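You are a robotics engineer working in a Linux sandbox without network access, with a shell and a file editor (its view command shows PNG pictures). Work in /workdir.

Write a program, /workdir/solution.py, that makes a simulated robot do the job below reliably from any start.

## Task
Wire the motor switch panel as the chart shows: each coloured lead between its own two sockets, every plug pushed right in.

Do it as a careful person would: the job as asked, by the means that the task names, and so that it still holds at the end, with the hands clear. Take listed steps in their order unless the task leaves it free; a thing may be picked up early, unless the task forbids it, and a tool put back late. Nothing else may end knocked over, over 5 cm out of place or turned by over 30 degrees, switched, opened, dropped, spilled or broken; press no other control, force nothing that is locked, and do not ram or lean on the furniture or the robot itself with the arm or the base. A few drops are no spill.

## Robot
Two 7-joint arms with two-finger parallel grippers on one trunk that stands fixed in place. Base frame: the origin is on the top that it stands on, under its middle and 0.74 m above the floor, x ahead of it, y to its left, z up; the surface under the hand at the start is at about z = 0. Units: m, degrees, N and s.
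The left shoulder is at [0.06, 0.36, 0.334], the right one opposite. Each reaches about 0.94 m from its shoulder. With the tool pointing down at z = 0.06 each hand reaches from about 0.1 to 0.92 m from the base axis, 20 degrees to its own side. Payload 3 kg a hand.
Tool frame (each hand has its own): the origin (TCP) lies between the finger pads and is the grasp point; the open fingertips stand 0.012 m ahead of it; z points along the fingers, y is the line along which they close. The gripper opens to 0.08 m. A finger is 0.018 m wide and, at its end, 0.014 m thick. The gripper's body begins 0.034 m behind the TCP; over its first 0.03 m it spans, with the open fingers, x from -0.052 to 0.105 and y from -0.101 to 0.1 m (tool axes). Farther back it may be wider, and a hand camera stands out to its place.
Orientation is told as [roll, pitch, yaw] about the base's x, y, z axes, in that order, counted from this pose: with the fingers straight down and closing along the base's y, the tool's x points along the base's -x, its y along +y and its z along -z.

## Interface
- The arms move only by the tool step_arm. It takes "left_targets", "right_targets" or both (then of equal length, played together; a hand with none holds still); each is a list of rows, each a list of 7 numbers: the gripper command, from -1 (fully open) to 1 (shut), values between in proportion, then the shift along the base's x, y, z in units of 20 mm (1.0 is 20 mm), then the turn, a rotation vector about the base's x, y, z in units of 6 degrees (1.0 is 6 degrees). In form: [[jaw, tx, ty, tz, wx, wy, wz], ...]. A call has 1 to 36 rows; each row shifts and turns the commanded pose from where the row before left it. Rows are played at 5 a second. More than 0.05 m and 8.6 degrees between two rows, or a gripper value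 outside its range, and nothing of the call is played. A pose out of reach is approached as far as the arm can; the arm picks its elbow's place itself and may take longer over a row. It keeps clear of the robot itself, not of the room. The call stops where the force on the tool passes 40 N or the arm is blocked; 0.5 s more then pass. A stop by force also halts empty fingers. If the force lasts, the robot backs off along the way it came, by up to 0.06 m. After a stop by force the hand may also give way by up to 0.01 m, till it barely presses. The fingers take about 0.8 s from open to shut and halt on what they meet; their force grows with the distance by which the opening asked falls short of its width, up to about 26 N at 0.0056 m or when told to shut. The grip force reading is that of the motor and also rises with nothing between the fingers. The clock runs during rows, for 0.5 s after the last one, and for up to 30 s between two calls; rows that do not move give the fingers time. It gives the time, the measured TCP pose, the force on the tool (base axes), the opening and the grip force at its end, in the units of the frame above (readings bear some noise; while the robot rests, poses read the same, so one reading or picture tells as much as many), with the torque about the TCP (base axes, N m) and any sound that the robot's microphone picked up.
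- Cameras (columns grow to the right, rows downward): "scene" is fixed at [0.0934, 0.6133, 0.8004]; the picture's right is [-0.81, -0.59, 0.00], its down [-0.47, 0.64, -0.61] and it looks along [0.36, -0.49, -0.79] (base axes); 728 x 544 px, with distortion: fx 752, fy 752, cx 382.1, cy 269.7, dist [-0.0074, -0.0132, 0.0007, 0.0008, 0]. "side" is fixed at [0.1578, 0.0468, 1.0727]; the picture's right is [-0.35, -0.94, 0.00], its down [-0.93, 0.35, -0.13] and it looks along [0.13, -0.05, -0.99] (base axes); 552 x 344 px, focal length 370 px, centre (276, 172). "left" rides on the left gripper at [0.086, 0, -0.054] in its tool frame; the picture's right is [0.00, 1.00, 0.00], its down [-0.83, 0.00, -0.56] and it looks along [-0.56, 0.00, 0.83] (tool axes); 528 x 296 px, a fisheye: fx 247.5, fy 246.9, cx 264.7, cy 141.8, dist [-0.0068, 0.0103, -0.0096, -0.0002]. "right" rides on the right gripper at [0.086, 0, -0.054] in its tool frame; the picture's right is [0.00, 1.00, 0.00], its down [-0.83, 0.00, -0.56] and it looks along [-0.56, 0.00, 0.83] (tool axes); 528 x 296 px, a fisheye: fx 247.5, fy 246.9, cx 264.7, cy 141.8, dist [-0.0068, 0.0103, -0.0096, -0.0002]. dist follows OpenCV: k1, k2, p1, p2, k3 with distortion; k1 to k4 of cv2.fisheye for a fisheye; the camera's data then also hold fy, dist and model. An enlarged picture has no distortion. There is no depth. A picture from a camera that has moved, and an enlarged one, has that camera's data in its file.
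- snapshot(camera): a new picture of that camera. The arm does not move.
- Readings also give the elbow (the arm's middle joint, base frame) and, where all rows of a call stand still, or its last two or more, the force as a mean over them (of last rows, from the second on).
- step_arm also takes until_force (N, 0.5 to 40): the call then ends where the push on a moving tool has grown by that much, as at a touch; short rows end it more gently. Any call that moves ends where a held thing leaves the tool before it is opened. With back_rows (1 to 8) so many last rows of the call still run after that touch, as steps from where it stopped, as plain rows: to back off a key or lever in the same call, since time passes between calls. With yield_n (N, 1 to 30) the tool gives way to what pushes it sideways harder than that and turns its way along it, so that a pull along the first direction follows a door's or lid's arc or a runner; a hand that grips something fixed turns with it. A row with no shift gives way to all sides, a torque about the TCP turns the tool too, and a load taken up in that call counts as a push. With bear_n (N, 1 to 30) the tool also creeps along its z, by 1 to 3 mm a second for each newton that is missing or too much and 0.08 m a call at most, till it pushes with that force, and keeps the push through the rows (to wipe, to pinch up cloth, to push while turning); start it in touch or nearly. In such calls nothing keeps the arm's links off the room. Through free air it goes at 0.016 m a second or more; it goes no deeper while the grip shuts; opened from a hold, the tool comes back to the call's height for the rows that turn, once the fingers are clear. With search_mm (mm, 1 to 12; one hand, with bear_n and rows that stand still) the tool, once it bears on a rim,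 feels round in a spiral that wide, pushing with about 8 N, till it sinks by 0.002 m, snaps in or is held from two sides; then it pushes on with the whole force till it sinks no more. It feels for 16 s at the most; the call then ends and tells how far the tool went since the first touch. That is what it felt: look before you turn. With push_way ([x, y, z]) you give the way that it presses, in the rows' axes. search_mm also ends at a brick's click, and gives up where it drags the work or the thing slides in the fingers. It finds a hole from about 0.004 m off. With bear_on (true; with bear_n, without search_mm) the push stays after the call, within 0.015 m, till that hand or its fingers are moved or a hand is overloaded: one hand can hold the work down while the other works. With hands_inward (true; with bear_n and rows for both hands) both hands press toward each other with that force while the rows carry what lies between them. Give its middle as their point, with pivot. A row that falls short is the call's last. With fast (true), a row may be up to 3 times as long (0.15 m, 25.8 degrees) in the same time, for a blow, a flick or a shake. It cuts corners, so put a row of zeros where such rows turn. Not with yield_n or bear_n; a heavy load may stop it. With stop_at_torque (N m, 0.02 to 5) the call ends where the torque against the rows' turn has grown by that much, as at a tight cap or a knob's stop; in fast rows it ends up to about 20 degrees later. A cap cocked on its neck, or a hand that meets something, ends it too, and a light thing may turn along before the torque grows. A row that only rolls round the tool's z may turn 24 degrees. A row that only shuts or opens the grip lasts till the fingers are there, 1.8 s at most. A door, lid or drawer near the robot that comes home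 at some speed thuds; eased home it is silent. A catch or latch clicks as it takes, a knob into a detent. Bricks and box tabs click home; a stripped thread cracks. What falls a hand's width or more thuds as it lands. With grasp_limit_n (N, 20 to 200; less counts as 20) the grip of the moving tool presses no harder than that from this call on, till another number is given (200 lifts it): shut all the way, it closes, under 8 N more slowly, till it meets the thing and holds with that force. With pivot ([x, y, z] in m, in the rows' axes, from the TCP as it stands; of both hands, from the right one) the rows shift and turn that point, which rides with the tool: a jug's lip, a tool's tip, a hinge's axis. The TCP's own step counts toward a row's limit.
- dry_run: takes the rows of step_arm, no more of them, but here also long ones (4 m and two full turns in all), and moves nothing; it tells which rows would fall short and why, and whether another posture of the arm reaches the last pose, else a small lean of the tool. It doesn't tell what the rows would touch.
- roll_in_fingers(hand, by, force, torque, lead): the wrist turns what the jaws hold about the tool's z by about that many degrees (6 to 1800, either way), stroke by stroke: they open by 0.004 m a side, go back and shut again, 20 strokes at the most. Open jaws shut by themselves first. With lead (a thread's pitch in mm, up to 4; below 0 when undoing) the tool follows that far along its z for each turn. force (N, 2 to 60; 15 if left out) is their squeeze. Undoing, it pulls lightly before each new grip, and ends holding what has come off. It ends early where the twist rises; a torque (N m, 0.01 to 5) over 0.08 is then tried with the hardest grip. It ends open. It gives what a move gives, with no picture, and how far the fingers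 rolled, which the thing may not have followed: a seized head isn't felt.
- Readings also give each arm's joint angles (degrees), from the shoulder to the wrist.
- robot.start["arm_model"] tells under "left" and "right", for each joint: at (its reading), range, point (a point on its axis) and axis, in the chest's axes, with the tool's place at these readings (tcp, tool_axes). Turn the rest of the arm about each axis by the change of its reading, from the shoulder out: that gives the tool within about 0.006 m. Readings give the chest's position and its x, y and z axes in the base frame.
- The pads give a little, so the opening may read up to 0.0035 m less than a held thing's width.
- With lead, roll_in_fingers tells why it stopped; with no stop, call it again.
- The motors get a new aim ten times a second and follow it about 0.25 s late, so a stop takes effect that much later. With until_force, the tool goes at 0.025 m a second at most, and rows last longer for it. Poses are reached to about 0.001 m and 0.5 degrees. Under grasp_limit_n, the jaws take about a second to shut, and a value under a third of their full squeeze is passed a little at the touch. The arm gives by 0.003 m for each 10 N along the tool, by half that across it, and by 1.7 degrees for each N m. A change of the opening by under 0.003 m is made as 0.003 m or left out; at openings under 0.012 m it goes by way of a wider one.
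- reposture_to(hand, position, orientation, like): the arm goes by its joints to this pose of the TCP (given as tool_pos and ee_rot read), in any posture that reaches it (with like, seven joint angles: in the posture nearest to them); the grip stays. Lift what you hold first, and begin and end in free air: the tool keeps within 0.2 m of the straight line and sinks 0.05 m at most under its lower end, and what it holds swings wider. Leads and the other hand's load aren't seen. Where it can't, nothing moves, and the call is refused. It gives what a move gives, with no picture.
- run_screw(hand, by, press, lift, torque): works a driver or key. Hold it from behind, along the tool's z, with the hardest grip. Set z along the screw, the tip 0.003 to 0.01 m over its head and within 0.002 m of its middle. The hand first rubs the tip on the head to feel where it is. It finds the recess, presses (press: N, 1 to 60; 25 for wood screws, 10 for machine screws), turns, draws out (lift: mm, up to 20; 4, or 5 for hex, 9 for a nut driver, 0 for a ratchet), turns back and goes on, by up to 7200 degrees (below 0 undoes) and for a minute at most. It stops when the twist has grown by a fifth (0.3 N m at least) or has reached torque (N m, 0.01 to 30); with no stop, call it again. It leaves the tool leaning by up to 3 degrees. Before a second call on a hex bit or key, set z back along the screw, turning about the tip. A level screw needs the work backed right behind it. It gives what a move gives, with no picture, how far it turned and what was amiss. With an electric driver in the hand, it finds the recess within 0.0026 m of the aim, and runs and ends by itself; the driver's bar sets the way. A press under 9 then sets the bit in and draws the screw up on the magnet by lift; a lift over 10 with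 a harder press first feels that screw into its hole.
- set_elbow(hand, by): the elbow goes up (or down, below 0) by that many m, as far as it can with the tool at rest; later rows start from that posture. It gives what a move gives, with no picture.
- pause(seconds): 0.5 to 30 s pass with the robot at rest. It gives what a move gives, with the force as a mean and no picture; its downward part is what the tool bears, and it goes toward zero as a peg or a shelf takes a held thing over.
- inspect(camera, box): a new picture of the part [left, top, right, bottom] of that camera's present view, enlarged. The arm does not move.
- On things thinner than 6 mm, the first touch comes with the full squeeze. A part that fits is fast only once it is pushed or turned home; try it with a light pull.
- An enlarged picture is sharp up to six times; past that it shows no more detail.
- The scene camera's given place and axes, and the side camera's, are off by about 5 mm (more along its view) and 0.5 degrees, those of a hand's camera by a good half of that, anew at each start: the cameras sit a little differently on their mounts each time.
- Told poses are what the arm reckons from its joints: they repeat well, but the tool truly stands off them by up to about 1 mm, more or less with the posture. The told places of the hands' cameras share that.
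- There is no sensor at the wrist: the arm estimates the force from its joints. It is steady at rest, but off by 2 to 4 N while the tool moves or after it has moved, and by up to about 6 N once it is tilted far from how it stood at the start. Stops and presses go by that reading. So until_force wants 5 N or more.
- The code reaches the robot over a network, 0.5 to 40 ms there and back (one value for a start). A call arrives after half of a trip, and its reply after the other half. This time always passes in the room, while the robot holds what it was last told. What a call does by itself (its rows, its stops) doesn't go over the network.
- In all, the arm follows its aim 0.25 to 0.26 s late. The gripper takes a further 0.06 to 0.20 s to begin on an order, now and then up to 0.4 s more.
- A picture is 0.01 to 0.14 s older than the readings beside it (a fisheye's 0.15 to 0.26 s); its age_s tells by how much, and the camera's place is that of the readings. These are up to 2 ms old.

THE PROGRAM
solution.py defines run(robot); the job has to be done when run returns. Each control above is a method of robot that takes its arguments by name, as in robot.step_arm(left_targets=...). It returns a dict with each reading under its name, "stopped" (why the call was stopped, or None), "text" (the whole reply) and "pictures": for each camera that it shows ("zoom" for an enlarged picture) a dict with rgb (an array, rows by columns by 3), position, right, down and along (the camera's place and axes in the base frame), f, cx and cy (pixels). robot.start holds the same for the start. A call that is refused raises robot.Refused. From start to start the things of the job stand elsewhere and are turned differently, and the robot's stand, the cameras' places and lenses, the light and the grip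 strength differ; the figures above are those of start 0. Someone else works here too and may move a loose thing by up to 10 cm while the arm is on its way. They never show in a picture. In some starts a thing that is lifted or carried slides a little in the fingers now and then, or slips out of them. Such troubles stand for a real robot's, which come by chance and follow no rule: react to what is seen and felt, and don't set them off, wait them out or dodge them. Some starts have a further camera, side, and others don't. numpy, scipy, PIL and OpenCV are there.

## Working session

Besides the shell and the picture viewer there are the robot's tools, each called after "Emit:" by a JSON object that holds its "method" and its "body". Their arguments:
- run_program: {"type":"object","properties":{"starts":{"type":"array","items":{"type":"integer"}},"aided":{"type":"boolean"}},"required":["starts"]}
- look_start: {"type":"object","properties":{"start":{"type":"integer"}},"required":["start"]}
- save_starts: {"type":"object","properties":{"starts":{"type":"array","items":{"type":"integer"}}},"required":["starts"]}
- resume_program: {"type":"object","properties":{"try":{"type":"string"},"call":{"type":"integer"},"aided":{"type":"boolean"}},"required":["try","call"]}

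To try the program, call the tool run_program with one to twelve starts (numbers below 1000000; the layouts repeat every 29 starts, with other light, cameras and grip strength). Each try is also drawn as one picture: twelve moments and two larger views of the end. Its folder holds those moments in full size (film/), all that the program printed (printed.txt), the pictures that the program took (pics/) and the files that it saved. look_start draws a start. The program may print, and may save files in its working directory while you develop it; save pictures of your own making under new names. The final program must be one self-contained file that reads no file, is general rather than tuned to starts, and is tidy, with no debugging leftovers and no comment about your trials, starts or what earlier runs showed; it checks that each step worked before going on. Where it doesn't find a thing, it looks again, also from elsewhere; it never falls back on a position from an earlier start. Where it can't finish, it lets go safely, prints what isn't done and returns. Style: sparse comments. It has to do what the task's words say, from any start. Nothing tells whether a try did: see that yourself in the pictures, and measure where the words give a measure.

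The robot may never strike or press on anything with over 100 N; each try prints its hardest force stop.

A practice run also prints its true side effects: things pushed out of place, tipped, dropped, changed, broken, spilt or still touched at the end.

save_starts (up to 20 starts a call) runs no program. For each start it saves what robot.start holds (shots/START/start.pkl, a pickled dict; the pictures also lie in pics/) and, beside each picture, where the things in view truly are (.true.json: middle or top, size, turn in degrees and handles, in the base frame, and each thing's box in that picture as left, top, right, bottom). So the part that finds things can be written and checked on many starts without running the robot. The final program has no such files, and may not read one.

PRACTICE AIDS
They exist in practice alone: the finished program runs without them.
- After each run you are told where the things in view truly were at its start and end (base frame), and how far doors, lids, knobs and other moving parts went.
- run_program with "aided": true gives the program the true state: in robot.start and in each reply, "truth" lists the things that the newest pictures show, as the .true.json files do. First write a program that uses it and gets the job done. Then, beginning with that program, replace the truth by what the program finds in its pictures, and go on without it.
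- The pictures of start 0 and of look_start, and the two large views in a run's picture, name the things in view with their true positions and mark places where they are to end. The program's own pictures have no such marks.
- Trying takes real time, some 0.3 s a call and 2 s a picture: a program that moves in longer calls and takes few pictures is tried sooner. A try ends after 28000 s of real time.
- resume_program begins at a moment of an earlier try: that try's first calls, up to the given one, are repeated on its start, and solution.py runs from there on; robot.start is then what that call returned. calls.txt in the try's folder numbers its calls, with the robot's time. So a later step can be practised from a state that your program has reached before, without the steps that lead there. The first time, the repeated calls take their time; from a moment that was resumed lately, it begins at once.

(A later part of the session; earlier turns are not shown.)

View /workdir/tmp/a.png

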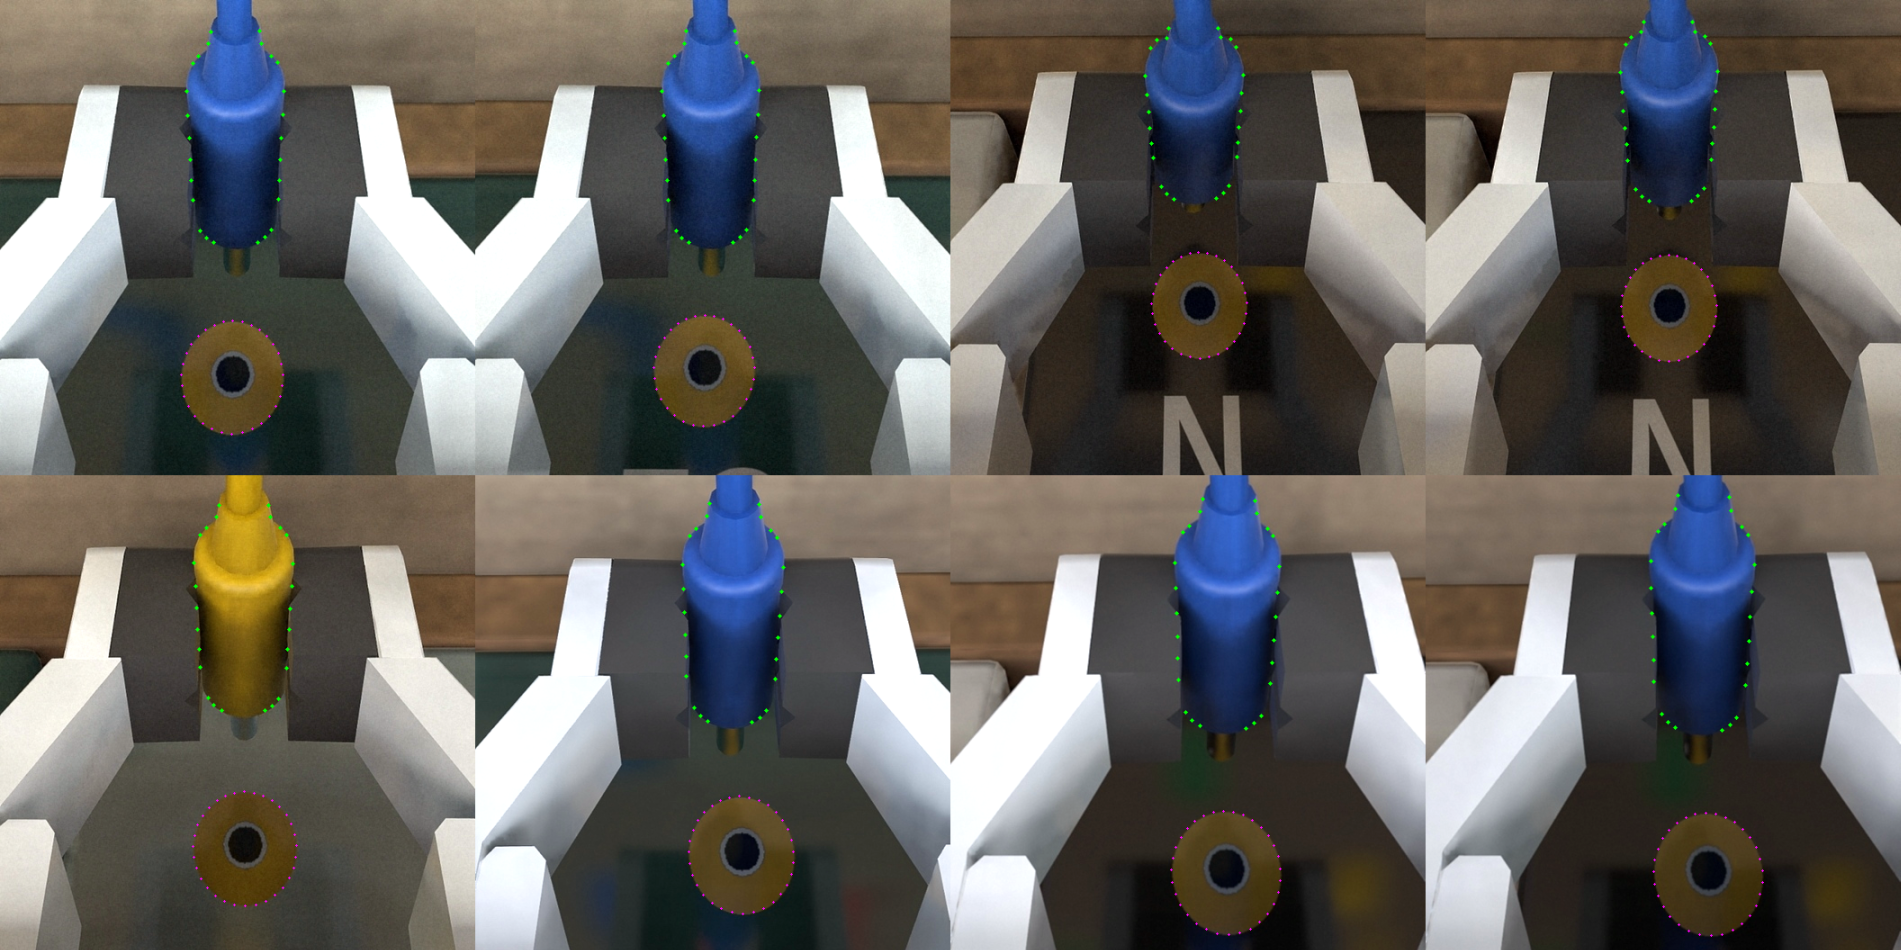

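```bash
cd /workdir; ls; ls src dev; wc -l src/*.py
```

```text
dev
pics
runs
shots
solution.py
src
start0
tmp
dev:
base.py
base2.py
build.sh
e1.py
e2.py
e3.py
e4.py
e5.py
e6.py
e7.py
geo.py
ld.py
maps.py
mont.py
raw.py
shim.py
story.py
t_survey.py
x1.py

src:
a_head.py
b_calib.py
c_panel.py
d_chart.py
e_leads.py
f_survey.py
g_arms.py
h_job.py
  101 src/a_head.py
   30 src/b_calib.py
   74 src/c_panel.py
   45 src/d_chart.py
  102 src/e_leads.py
  106 src/f_survey.py
   90 src/g_arms.py
  347 src/h_job.py
  895 total
```

```bash
cd /workdir; cat src/a_head.py src/b_calib.py src/c_panel.py src/d_chart.py
```

```text
"""Wires the motor switch panel: reads the chart, then plugs in one lead after another."""
from itertools import combinations

import cv2
import numpy as np
from scipy import ndimage
from scipy.spatial.transform import Rotation

SIDES = {"left": 1, "right": -1}
HANDS = tuple(SIDES)
COLOURS = ("red", "blue", "white", "yellow", "black", "green")
UP = np.array([0.0, 0.0, 1.0])

# Sockets from left to right, measured along the panel from its middle.
SOCKETS = np.array([261, 223, 159, 121, 57, 19, -45, -83, -121, -159, -223, -261]) / 1000
SOCKET_Z = 0.050
PANEL_HALF = 0.315
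PANEL_DEPTH = 0.11

# A plug along its axis, from its middle: pin tip, barrel front and rear, end of the cone.
TIP, FRONT, REAR, TAIL = 0.026, 0.010, -0.018, -0.026
BARREL = 0.006
LEG_GAP = 0.05

OPENING = 0.020
GRIP_AT, GRIP_Z = -0.005, 0.0132
BODY_FRONT = 0.04
CARRY_Z = 0.33
LANDING_U = -0.085
STANDOFF, LOOK_LOW = 0.010, 0.010
HELD_BOX = [200, 218, 328, 282]


class Trouble(Exception):
    """A step did not work out; the job goes on from a fresh look."""


def other(hand):
    return HANDS[1 - HANDS.index(hand)]


def unit(angle):
    return np.array([np.cos(angle), np.sin(angle), 0.0])


def wrap(angle):
    return (angle + np.pi) % (2 * np.pi) - np.pi


def attitude(yaw=0.0, pitch=0.0, roll=0.0):
    """Tool axes as columns. A pitch below zero points the fingers forward."""
    return Rotation.from_euler("xyz", [roll, pitch, yaw]).as_matrix() @ np.diag([-1.0, 1.0, -1.0])


def lattice(*axes):
    return np.stack(np.meshgrid(*axes, indexing="ij"), -1)


def search(score, centre, span, steps, rounds=3):
    """Coarse-to-fine grid search for the best score; returns the parameters and that score."""
    centre, span, steps = np.array(centre, float), np.array(span, float), np.array(steps)
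    for _ in range(rounds):
        grid = lattice(*[np.linspace(c - s, c + s, n) for c, s, n in zip(centre, span, steps)])
        grid = grid.reshape(-1, len(centre))
        values = np.concatenate([score(grid[i:i + 2000]) for i in range(0, len(grid), 2000)])
        centre = grid[values.argmax()]
        span = 2 * span / np.maximum(steps - 1, 1)
        steps = np.minimum(steps, 7)
    return centre, values.max()


class View:
    """A picture with its camera."""

    def __init__(self, picture, shift=0.0, turn=(0.0, 0.0, 0.0)):
        self.rgb = picture["rgb"].astype(np.float32)
        self.origin = np.array(picture["position"], float) + shift
        self.axes = Rotation.from_rotvec(turn).apply([picture["right"], picture["down"], picture["along"]])
        self.focal = np.array([picture["f"], picture.get("fy", picture["f"])], float)
        self.centre = np.array([picture["cx"], picture["cy"]], float)
        self.fisheye = picture["dist"] if picture.get("model") == "fisheye" else None

    def project(self, points):
        q = ((points - self.origin) @ self.axes.T).astype(np.float32)
        if self.fisheye is None:
            scale = 1 / np.maximum(q[..., 2], 1e-4)
        else:
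            radius = np.hypot(q[..., 0], q[..., 1]) + 1e-9
            angle = np.minimum(np.arctan2(radius, q[..., 2]), 1.3)
            scale = angle * (1 + angle ** 2 * np.polyval(self.fisheye[::-1], angle ** 2)) / radius
        return q[..., :2] * scale[..., None] * self.focal + self.centre

    def sample(self, image, points, outside=0.0):
        """Values of an image of this view at points in space."""
        uv = self.project(points).astype(np.float32)
        flat = uv.reshape(-1, 2)
        padded = np.resize(flat, (len(flat) // 1000 + 1, 1000, 2))
        values = cv2.remap(image, padded, None, cv2.INTER_LINEAR, borderValue=(outside,) * 4)
        return values.reshape(-1, *image.shape[2:])[:len(flat)].reshape(*uv.shape[:-1], *image.shape[2:])


def mount_error(view, position, axes):
    """Shift and turn of the camera on its mount (tool axes), from the edges of the fully open fingers."""
    # Edges in mm (outward from the pad, along the tool), with the brighter side on their left.
    edges = [((9.1, -4), (9.1, 8), 8), ((0.4, -13), (6.3, -7), 8), ((14.1, 8), (14.1, -4), 3),
             ((17, -19.5), (9, -7), -3), ((25.5, -20.1), (16, -6.2), -3),
             ((7.5, 9.9), (0, 9.9), 3), ((10, 9.9), (13.3, 9.9), 2)]
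    marks = []
    for a, b, count in edges:
        along = np.subtract(b, a)
        normal = np.sign(count) * np.array([along[1], -along[0]]) / np.linalg.norm(along)
        marks += [[p + 0.6 * normal, p - 0.6 * normal] for p in np.linspace(a, b, abs(count))]
    marks = np.array(marks) / 1000
    points = np.concatenate([np.stack([np.full(marks.shape[:2], 0.009), side * (0.04 + marks[..., 0]),
                                       marks[..., 1]], -1) for side in (-1, 1)])
    grey = cv2.GaussianBlur(view.rgb.mean(2), (0, 0), 0.8)
    grey /= np.median(grey)

    eye, along = (view.origin - position) @ axes, view.axes[2] @ axes

    def contrast(errors):
        rays = points - eye - errors[:, None, None, :3]
        rays -= errors[:, 3, None, None, None] * np.cross(along, rays)
        level = view.sample(grey, view.origin + rays @ axes.T)
        return np.tanh(2 * (level[..., 0] - level[..., 1])).mean(1)

    error, _ = search(contrast, [0, 0, 0, 0], [0.012, 0.012, 0.012, 0], [25, 25, 25, 1], rounds=1)
    error, quality = search(contrast, error, [0.0015, 0.0015, 0.0015, 0.018], [7, 7, 7, 9])
    return error[:3], error[3] * along, quality


class Panel:
    """Frame of the panel: u runs into its face, v along it to the left, z stays z."""

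    def __init__(self, x, y, yaw):
        self.origin, self.yaw = np.array([x, y, 0.0]), yaw
        self.inward, self.left = unit(yaw), unit(yaw + np.pi / 2)
        self.axes = np.array([self.inward, self.left, UP])

    def place(self, uvz):
        return self.origin + np.asarray(uvz) @ self.axes

    def local(self, points):
        return (points - self.origin) @ self.axes.T

    def pose(self, u, v, z, pitch=0.0):
        """A tool pose that faces the panel."""
        return np.r_[self.place([u, v, z]), self.yaw, pitch]


def table_colour(view):
    """Median colour of the table top in front of the robot."""
    spots = lattice(np.arange(0.18, 0.40, 0.005), np.arange(-0.45, 0.45, 0.005), [0.0]).reshape(-1, 3)
    colours = view.sample(view.rgb, spots)
    return np.median(colours[colours.sum(1) > 60], 0)


def goldness(view, table):
    rgb = cv2.GaussianBlur(view.rgb, (0, 0), 0.6) / table * np.float32([1.0, 0.87, 0.73])
    return np.clip((np.minimum(rgb[..., 0], 1.2 * rgb[..., 1]) - rgb[..., 2]) / (rgb.mean(2) + 0.3), 0, 0.6)


def ring_score(view, gold, centres, yaw=0.0):
    """How much each point looks like the middle of a socket's gold ring."""
    turns = np.linspace(0, 2 * np.pi, 10, endpoint=False)[:, None]
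    circle = np.cos(turns) * unit(yaw + np.pi / 2) + np.sin(turns) * UP
    ring, around = (view.sample(gold, centres[..., None, :] + r * circle) for r in (0.0052, 0.0105))
    return ring.mean(-1) - ring.std(-1) - around.mean(-1) - 0.4 * view.sample(gold, centres)


def find_ring(view, gold, panel, v, reach):
    """Middle of the ring at v and its score; reach is how far to search along u, v and z."""
    spot, score = search(lambda uvz: ring_score(view, gold, panel.place(uvz), panel.yaw),
                         [0, v, SOCKET_Z], reach, np.where(reach, 17, 1))
    return panel.place(spot), score


def find_panel(views):
    """Fits the row of twelve rings; returns None unless nearly all of them are seen."""
    step = 0.002
    xs, ys = np.arange(0.32, 0.62, step), np.arange(-0.6, 0.6, step)
    golds = [goldness(view, table_colour(view)) for view in views]
    spots = lattice(xs, ys, [SOCKET_Z])[:, :, 0]
    rings = np.max([ring_score(view, gold, spots) for view, gold in zip(views, golds)], 0)
    rings = ndimage.gaussian_filter(np.clip(ndimage.maximum_filter(rings, 3), 0, 0.15), 1)

    def row_score(poses):
        x, y, yaw = poses.T[..., None]
        cells = [(x - SOCKETS * np.sin(yaw) - xs[0]) / step, (y + SOCKETS * np.cos(yaw) - ys[0]) / step]
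        return ndimage.map_coordinates(rings, cells, order=0).sum(1)

    rough = Panel(*search(row_score, [0.46, 0, 0], [0.12, 0.3, 0.3], [61, 151, 61], rounds=1)[0])
    seen = []
    for v in SOCKETS:
        centre, score = max((find_ring(view, gold, rough, v, [0.006, 0.006, 0]) for view, gold in zip(views, golds)),
                            key=lambda found: found[1])
        if score > 0.06:
            seen.append((v, *centre[:2]))
    if len(seen) < 11:
        return None
    seen = np.array(seen)
    (dx, dy), (x, y) = np.polyfit(seen[:, 0], seen[:, 1:], 1)
    return Panel(x, y, np.arctan2(-dx, dy))


def read_chart(view, panel):
    """Follows lines across the chart's wires and returns {colour: its two sockets}, or None."""
    heights, widths = np.arange(0.36, 0.06, -0.001), np.arange(0.42, -0.42, -0.001)
    picture = view.sample(view.rgb, panel.place(lattice([0.25], widths, heights)[0].swapaxes(0, 1)))
    paper = cv2.blur(cv2.morphologyEx(picture, cv2.MORPH_CLOSE, np.ones((25, 25), np.uint8)), (15, 15))
    card = paper.min(2) > 0.72 * np.percentile(paper.min(2), 97)
    red, green, blue = np.moveaxis(picture / (paper + 1), -1, 0)
    inks = {"red": red - np.maximum(green, blue) > 0.17,
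            "blue": blue - np.maximum(red, green) > 0.12,
            "yellow": np.minimum(red, green) - blue > 0.25,
            "green": green - np.maximum(red, blue) > 0.07}
    inks["red"] &= ~inks["yellow"]
    coloured = ndimage.binary_dilation(np.any(list(inks.values()), 0), iterations=2)
    inks["black"] = (np.maximum(np.maximum(red, green), blue) < 0.5) & ~coloured
    columns, votes = np.arange(len(widths)), []
    for slope in np.arange(-0.1, 0.11, 0.02):
        for row in range(0, len(heights), 2):
            rows = np.clip(row + slope * (columns - columns.mean()), 0, len(heights) - 1).astype(int)
            wires = []
            for colour, ink in inks.items():
                ends = np.flatnonzero(np.diff(np.r_[0, (ink & card)[rows, columns], 0]))
                runs = [(a + b) / 2 for a, b in ends.reshape(-1, 2) if 2 <= b - a <= 16]
                if len(runs) != 2:
                    break
                wires += [(at, colour) for at in runs]
            else:
                votes += match_terminals(sorted(wires))
    best = max(votes, key=votes.count, default=None)
    if best is None or votes.count(best) < max(4, 0.7 * len(votes)):
        return None
    return {colour: [i for i, c in enumerate(best) if c == colour] for colour in COLOURS}


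def match_terminals(wires):
    """Spreads ten inked wires over the twelve terminals; the two left over take the white one."""
    at, found = np.array([w[0] for w in wires]), []
    for blank in combinations(range(12), 2):
        spacing = np.delete(SOCKETS, blank)
        error = np.polyval(np.polyfit(spacing, at, 2), spacing) - at
        if np.abs(error).max() < 0.012 * np.ptp(at):
            colours = iter(w[1] for w in wires)
            found.append(tuple("white" if i in blank else next(colours) for i in range(12)))
    return found if len(found) == 1 else []
```

```bash
cd /workdir; cat src/e_leads.py src/f_survey.py src/g_arms.py
```

```text
def colour_maps(view, table, ignore):
    """For each lead colour, and for the bare table, a picture that is 1 on it and 0 elsewhere."""
    ratio = cv2.GaussianBlur(view.rgb, (0, 0), 0.5) / table
    grey = ratio.mean(2)
    plain = (np.ptp(ratio, axis=2) < 0.16 * grey) & ~ignore
    light = np.ones_like(grey)
    for tolerance, sigma in ((0.55, 6), (0.22, 3)):
        weight = (plain & (np.abs(np.log(grey / light + 1e-3)) < tolerance)).astype(np.float32)
        level, share = (cv2.resize(cv2.GaussianBlur(cv2.resize(image, None, None, 0.25, 0.25, cv2.INTER_AREA),
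                                                    (0, 0), sigma), grey.shape[::-1])
                        for image in (weight * grey, weight))
        light = (level + 0.01 * light) / (share + 0.01)
    red, green, blue = np.moveaxis(ratio / light[..., None], -1, 0)
    top, low = np.maximum(np.maximum(red, green), blue), np.minimum(np.minimum(red, green), blue)
    tint = np.maximum(np.abs(green - 0.6 * red - 0.4 * blue) - 0.035, 0.4 * (top - low - 0.24))
    maps = {"red": (red - np.maximum(green, blue)) / (0.4 * red + 0.1),
            "blue": np.minimum((blue - green) / (0.35 * blue + 0.15), (1.2 - red) / 0.5),
            "white": np.minimum(np.minimum((blue - 1.05) / 0.55, (red - 0.7) / 0.4), (green - 0.9) / 0.45),
            "yellow": (np.minimum(red, 2.2 * green - 1.1 * red) - blue) / (0.45 * green + 0.15),
            "black": (0.82 - red + np.minimum(blue - red, 0.15) - 5 * np.maximum(tint, 0)) / 0.5,
            "green": np.minimum(green - red, 0.6 * (green - red) + green - blue) / (0.4 * green + 0.12),
            "bare": 1.0 * ((top - low < 0.2) & (low > 0.6) & (top < 1.3))}
    return {colour: np.where(ignore, 0, np.clip(image, 0, 1)).astype(np.float32) for colour, image in maps.items()}


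def outline_table():
    """Rows of station, radius, angle round the axis (0 is the side) and outward lean along the axis."""
    rows = [(s, BARREL, a, 0) for s in np.linspace(-0.015, 0.008, 6) for a in (0, np.pi)]
    rows += [(FRONT - 0.0002, BARREL - 0.0001, a, 1) for a in np.radians([35, 48, 60, 120, 132, 145])]
    rows += [(REAR + 0.0007, BARREL - 0.0002, a, 1) for a in np.radians([-25, -38, -142, -155])]
    rows += [(s, r, a, 0) for s, r in ((-0.0235, 0.0031), (-0.0255, 0.0028)) for a in (0, np.pi)]
    return np.array(rows).T


OUTLINE = outline_table()


def plug_axis(poses):
    """Pin direction of poses (x, y, z, yaw, rise)."""
    yaw, rise = poses[..., 3], poses[..., 4]
    return np.stack([np.cos(yaw) * np.cos(rise), np.sin(yaw) * np.cos(rise), np.sin(rise)], -1)


def plug_outline(view, poses):
    """Points on the outline of plugs as the view sees them, and the outward directions there."""
    station, radius, angle, lean = OUTLINE[..., None]
    axis = plug_axis(poses)[:, None]
    middle = poses[:, None, :3] + station * axis
    ray = middle - view.origin
    ray /= np.linalg.norm(ray, axis=-1, keepdims=True)
    side = np.cross(axis, ray)
    side /= np.linalg.norm(side, axis=-1, keepdims=True) + 1e-9
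    ahead, rim = np.cross(ray, side), np.cross(side, axis)
    squash = (rim * ahead).sum(-1, keepdims=True)
    points = middle + radius * (np.cos(angle) * side + np.sin(angle) * np.sign(squash) * rim)
    outward = np.cos(angle) * (1 - lean + lean * (np.abs(squash) + 0.15)) * side + np.sin(angle) * ahead
    return points, outward / np.linalg.norm(outward, axis=-1, keepdims=True)


def plug_score(view, image, poses, margin):
    """About 1 where a plug of the image's colour has that pose."""
    points, outward = plug_outline(view, poses)
    edges = view.sample(image, points - margin * outward) - view.sample(image, points + margin * outward)
    axis = plug_axis(poses)[:, None]
    side = np.cross(UP, axis)

    def level(stations, offset=0.0):
        return view.sample(image, poses[:, None, :3] + np.array(stations)[:, None] * axis + offset * side)

    def thread(stations):
        return np.max([level(stations, offset) for offset in (-0.003, 0, 0.003)], 0).mean(1)

    body = level([-0.022, -0.014, -0.006, 0.002, 0.007]).mean(1)
    return 0.6 * edges.mean(1) + 0.25 * body + 0.15 * (thread([-0.033, -0.039]) - thread([0.031, 0.035]))


def fit_held_plug(view, expected):
    """Pose of the plug between the pads, from an enlarged picture, and how well its outline shows."""
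    ahead, side = unit(expected[3]), unit(expected[3] + np.pi / 2)
    ray = (expected[:3] - view.origin) / np.linalg.norm(expected[:3] - view.origin)
    basis = np.zeros((4, 5))
    basis[:3, :3], basis[3, 4] = [np.cross(ray, side), ray, side], 1
    weight = np.where(OUTLINE[0] > 0, 1.0, 1.5) * np.where((OUTLINE[3] == 0) & (OUTLINE[0] > -0.012), 0.3, 1.0)

    def scorer(margin):
        image = np.log(cv2.GaussianBlur(view.rgb, (0, 0), 0.6 * margin * view.focal[0] / 0.1) + 12)

        def score(changes):
            poses = expected + changes @ basis
            points, outward = plug_outline(view, poses)
            step = view.sample(image, points - margin * outward) - view.sample(image, points + margin * outward)
            shift = poses[:, :3] - expected[:3]
            doubt = np.c_[shift @ ahead / 0.002, shift[:, 2] / 0.0015, changes[:, 3] / 0.08]
            return (np.tanh(np.linalg.norm(step, axis=-1) / 0.5) @ weight / weight.sum()
                    - 0.01 * np.log1p(doubt ** 2).sum(1))
        return score

    change, _ = search(scorer(0.0006), np.zeros(4), [0.007, 0.004, 0.0008, 0.4], [25, 7, 5, 25], rounds=1)
    change, score = search(scorer(0.0003), change, [0.0007, 0.003, 0.0005, 0.06], [9, 9, 7, 9], rounds=2)
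    return expected + change @ basis, score


def box(xs, ys, zs):
    return lattice(*[np.linspace(a, b, 7) for a, b in (xs, ys, zs)]).reshape(-1, 3)


def shadow(view, solids):
    """Mask of the picture's parts that these clouds of points cover."""
    mask = np.zeros(view.rgb.shape[:2], np.uint8)
    for points in solids:
        points = points[(points - view.origin) @ view.axes[2] > 0.005]
        if len(points):
            cv2.fillConvexPoly(mask, cv2.convexHull(view.project(points).round().astype(np.int32)), 1)
    return mask > 0


class Survey:
    """What lies on the table, on a grid in the panel's frame."""
    STEP = 0.002
    US, VS = np.arange(-0.33, 0.2, STEP), np.arange(-0.68, 0.68, STEP)

    def __init__(self, panel, views, hidden):
        """hidden lists solids that are not to be taken for leads."""
        self.panel, self.views, self.maps = panel, views, []
        self.grid = lattice(self.US, self.VS, [0.004])[:, :, 0]
        spots, ranges = panel.place(self.grid), []
        for view in views:
            unlit = ndimage.binary_opening(view.rgb.max(2) < 14, iterations=2)
            ignore = shadow(view, hidden) | ndimage.binary_dilation(unlit, iterations=5)
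            self.maps.append(colour_maps(view, table_colour(view), ignore))
            seen = view.sample(1 - ignore.astype(np.float32), spots) > 0.5
            ranges.append(np.linalg.norm(spots - view.origin, axis=-1) + 10 * ~seen)
        self.source = np.argmin(ranges, 0)
        self.ink = {name: np.choose(self.source, [view.sample(maps[name], spots)
                                                  for view, maps in zip(views, self.maps)])
                    for name in self.maps[0]}
        self.bare = self.ink.pop("bare")
        self.on_table = cv2.blur(self.bare, (27, 27)) > 0.3

    def at(self, layer, points):
        cells = (self.panel.local(points)[..., :2] - [self.US[0], self.VS[0]]) / self.STEP
        return ndimage.map_coordinates(layer, np.moveaxis(cells, -1, 0), order=1)

    def zone(self, us, vs):
        u, v = self.grid[..., 0], self.grid[..., 1]
        return (u > min(us)) & (u < max(us)) & (v > min(vs)) & (v < max(vs))

    def lead(self, colour):
        """Mask of a lead, without specks and thin dark seams of the table."""
        mask = (self.ink[colour] > 0.5) & self.on_table
        labels, count = ndimage.label(mask, np.ones((3, 3)))
        body = cv2.blur(self.ink[colour], (3, 3)) > 0.55
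        return np.r_[False, ndimage.sum(body, labels, np.arange(count) + 1) >= 12][labels]

    def plugs(self, colour, count):
        """Poses (x, y, z, yaw, rise) of up to that many plugs, the clearest first."""
        thick = cv2.GaussianBlur(self.ink[colour], (0, 0), 2.2) * self.on_table
        found = []
        for _ in range(count + 4):
            cell = np.unravel_index(thick.argmax(), thick.shape)
            if thick[cell] < 0.45:
                break
            view, image = self.views[self.source[cell]], self.maps[self.source[cell]][colour]
            x, y, _ = spot = self.panel.place(self.grid[cell])
            margin = max(0.0013, 1.5 * np.linalg.norm(spot - view.origin) / view.focal[0])

            def fit(poses):
                return plug_score(view, image, poses, margin)

            pose, _ = search(fit, [x, y, BARREL, 0, 0], [0.012, 0.012, 0, np.pi, 0], [9, 9, 1, 29, 1], rounds=1)
            pose, score = search(fit, pose, [0.004, 0.004, 0, 0.2, 0], [9, 9, 1, 9, 1], rounds=2)
            found.append((score, pose))
            thick[np.linalg.norm(self.grid - self.grid[cell], axis=-1) < 0.013] = 0
        plugs = []
        for score, pose in sorted(found, key=lambda item: -item[0]):
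            taken = [p[:3] + s * plug_axis(p) for p in plugs for s in np.arange(-0.04, 0.02, 0.004)]
            if score > 0.55 and all(np.linalg.norm(pose[:3] - 0.004 * plug_axis(pose) - t) > 0.009 for t in taken):
                plugs.append(pose)
        return plugs[:count]

    def cover(self, upper, lower):
        """How clearly one lead lies across another: it interrupts the other's colour."""
        below, spanned = self.ink[lower], 0.0
        for angle in np.linspace(0, np.pi, 8, endpoint=False):
            shift = 3 * unit(angle)[:2]
            ends = [cv2.warpAffine(below, np.c_[np.eye(2), side * shift], below.shape[::-1]) for side in (-1, 1)]
            spanned = np.maximum(spanned, np.minimum(*ends))
        return float((np.maximum(spanned - below - 0.2, 0) * self.ink[upper] * self.lead(upper)).sum())


def fixed_solids(panel, filled):
    """The panel and the plugs in it, as clouds of points."""
    solids = [box((-0.012, PANEL_DEPTH), (v, v + PANEL_HALF / 3), (0, 0.014))
              for v in np.linspace(-PANEL_HALF, PANEL_HALF, 6, endpoint=False)]
    solids += [box((-0.002, PANEL_DEPTH), (v, v + 0.1), (0, 0.085)) for v in np.arange(-0.3, 0.25, 0.1)]
    solids += [box((0.02, PANEL_DEPTH), (v, v + 0.1), (0.08, 0.13)) for v in np.arange(-0.3, 0.25, 0.1)]
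    solids += [box((-0.032, 0), (v - 0.009, v + 0.009), (0.041, 0.059)) for v in SOCKETS[list(filled)]]
    return [panel.place(points) for points in solids]


def finger_solids(position, axes, opening):
    inner = opening / 2 - 0.002
    parts = [box((-0.011, 0.011), (side * inner, side * (inner + reach)), zs)
             for side in (-1, 1) for reach, zs in ((0.018, (-0.008, 0.012)), (0.031, (-0.035, -0.006)))]
    parts += [box((-0.02, 0.02), (y, y + 0.05), (-0.04, -0.03)) for y in (-0.1, -0.05, 0.0, 0.05)]
    return [position + points @ axes.T for points in parts]


class Arms:
    """Moves the hands through poses (x, y, z, yaw, pitch) and takes their pictures."""

    def __init__(self, robot):
        self.robot, self.state = robot, robot.start
        self.opening = dict.fromkeys(HANDS, 0.08)
        self.mount = dict.fromkeys(HANDS, np.zeros((2, 3)))
        self.aim, self.aim_axes = dict.fromkeys(HANDS, np.zeros(5)), {}
        for hand in HANDS:
            self.take_up(hand)

    def frame(self, hand):
        roll, pitch, yaw = np.radians(self.state[hand + "_ee_rot"])
        return np.array(self.state[hand + "_tool_pos"]), attitude(yaw, pitch, roll)

    def width(self, hand):
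        return self.state[hand + "_gripper_width"]

    def take_up(self, hand):
        """Makes the measured pose the one that the next rows start from."""
        position, self.aim_axes[hand] = self.frame(hand)
        _, pitch, yaw = np.radians(self.state[hand + "_ee_rot"])
        self.aim[hand] = np.r_[position, self.aim[hand][3] + wrap(yaw - self.aim[hand][3]), pitch]

    def rows(self, paths, step, turn, settle=0):
        tracks = {}
        for hand, path in paths.items():
            pose, axes, jaw, track = self.aim[hand], self.aim_axes[hand], 1 - self.opening[hand] / 0.04, []
            for goal in path:
                change = goal - pose
                count = int(max(np.linalg.norm(change[:3]) / step, np.linalg.norm(change[3:]) / turn)) + 1
                for waypoint in np.linspace(pose, goal, count + 1)[1:]:
                    turned = attitude(*waypoint[3:])
                    spin = Rotation.from_matrix(turned @ axes.T).as_rotvec(degrees=True)
                    track.append(np.r_[jaw, change[:3] / count / 0.02, spin / 6].tolist())
                    axes = turned
                pose = goal
            tracks[hand] = track, [jaw] + [0.0] * 6
        length = max(len(track) for track, _ in tracks.values()) + settle
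        return {hand + "_targets": track + [rest] * (length - len(track)) for hand, (track, rest) in tracks.items()}

    def can_reach(self, paths):
        try:
            return "every row is in reach" in self.robot.dry_run(**self.rows(paths, 1.0, 1.5))["text"]
        except self.robot.Refused:
            return False

    def play(self, paths, step=0.045, settle=0, **options):
        """Returns why the motion was stopped, or None."""
        rows = self.rows(paths, step, 0.12, settle)
        for first in range(0, max(map(len, rows.values())), 36):
            self.state = self.robot.step_arm(**{key: track[first:first + 36] for key, track in rows.items()},
                                             **options)
            if self.state["stopped"]:
                for hand in paths:
                    self.take_up(hand)
                return self.state["stopped"]
        for hand, path in paths.items():
            if len(path):
                self.aim[hand], self.aim_axes[hand] = path[-1], attitude(*path[-1][3:])
        return None

    def move(self, paths, **options):
        """A motion that is to meet nothing on its way."""
        stopped = self.play(paths, **options)
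        if stopped:
            raise Trouble(f"a motion was stopped: {stopped}")
        for hand in paths:
            if np.linalg.norm(self.frame(hand)[0] - self.aim[hand][:3]) > 0.008:
                self.take_up(hand)
                raise Trouble(f"the {hand} hand fell short")

    def shifted(self, hand, shift):
        return self.aim[hand] + np.r_[shift, 0, 0]

    def grip(self, hand, opening):
        self.opening[hand] = opening
        self.play({hand: []}, settle=1)

    def view(self, hand, box=None):
        if box is None:
            picture = self.robot.snapshot(camera=hand)["pictures"][hand]
        else:
            picture = self.robot.inspect(camera=hand, box=box)["pictures"]["zoom"]
        return View(picture, *self.mount[hand] @ self.frame(hand)[1].T)

    def fingers(self, hand):
        return finger_solids(*self.frame(hand), self.width(hand))
```

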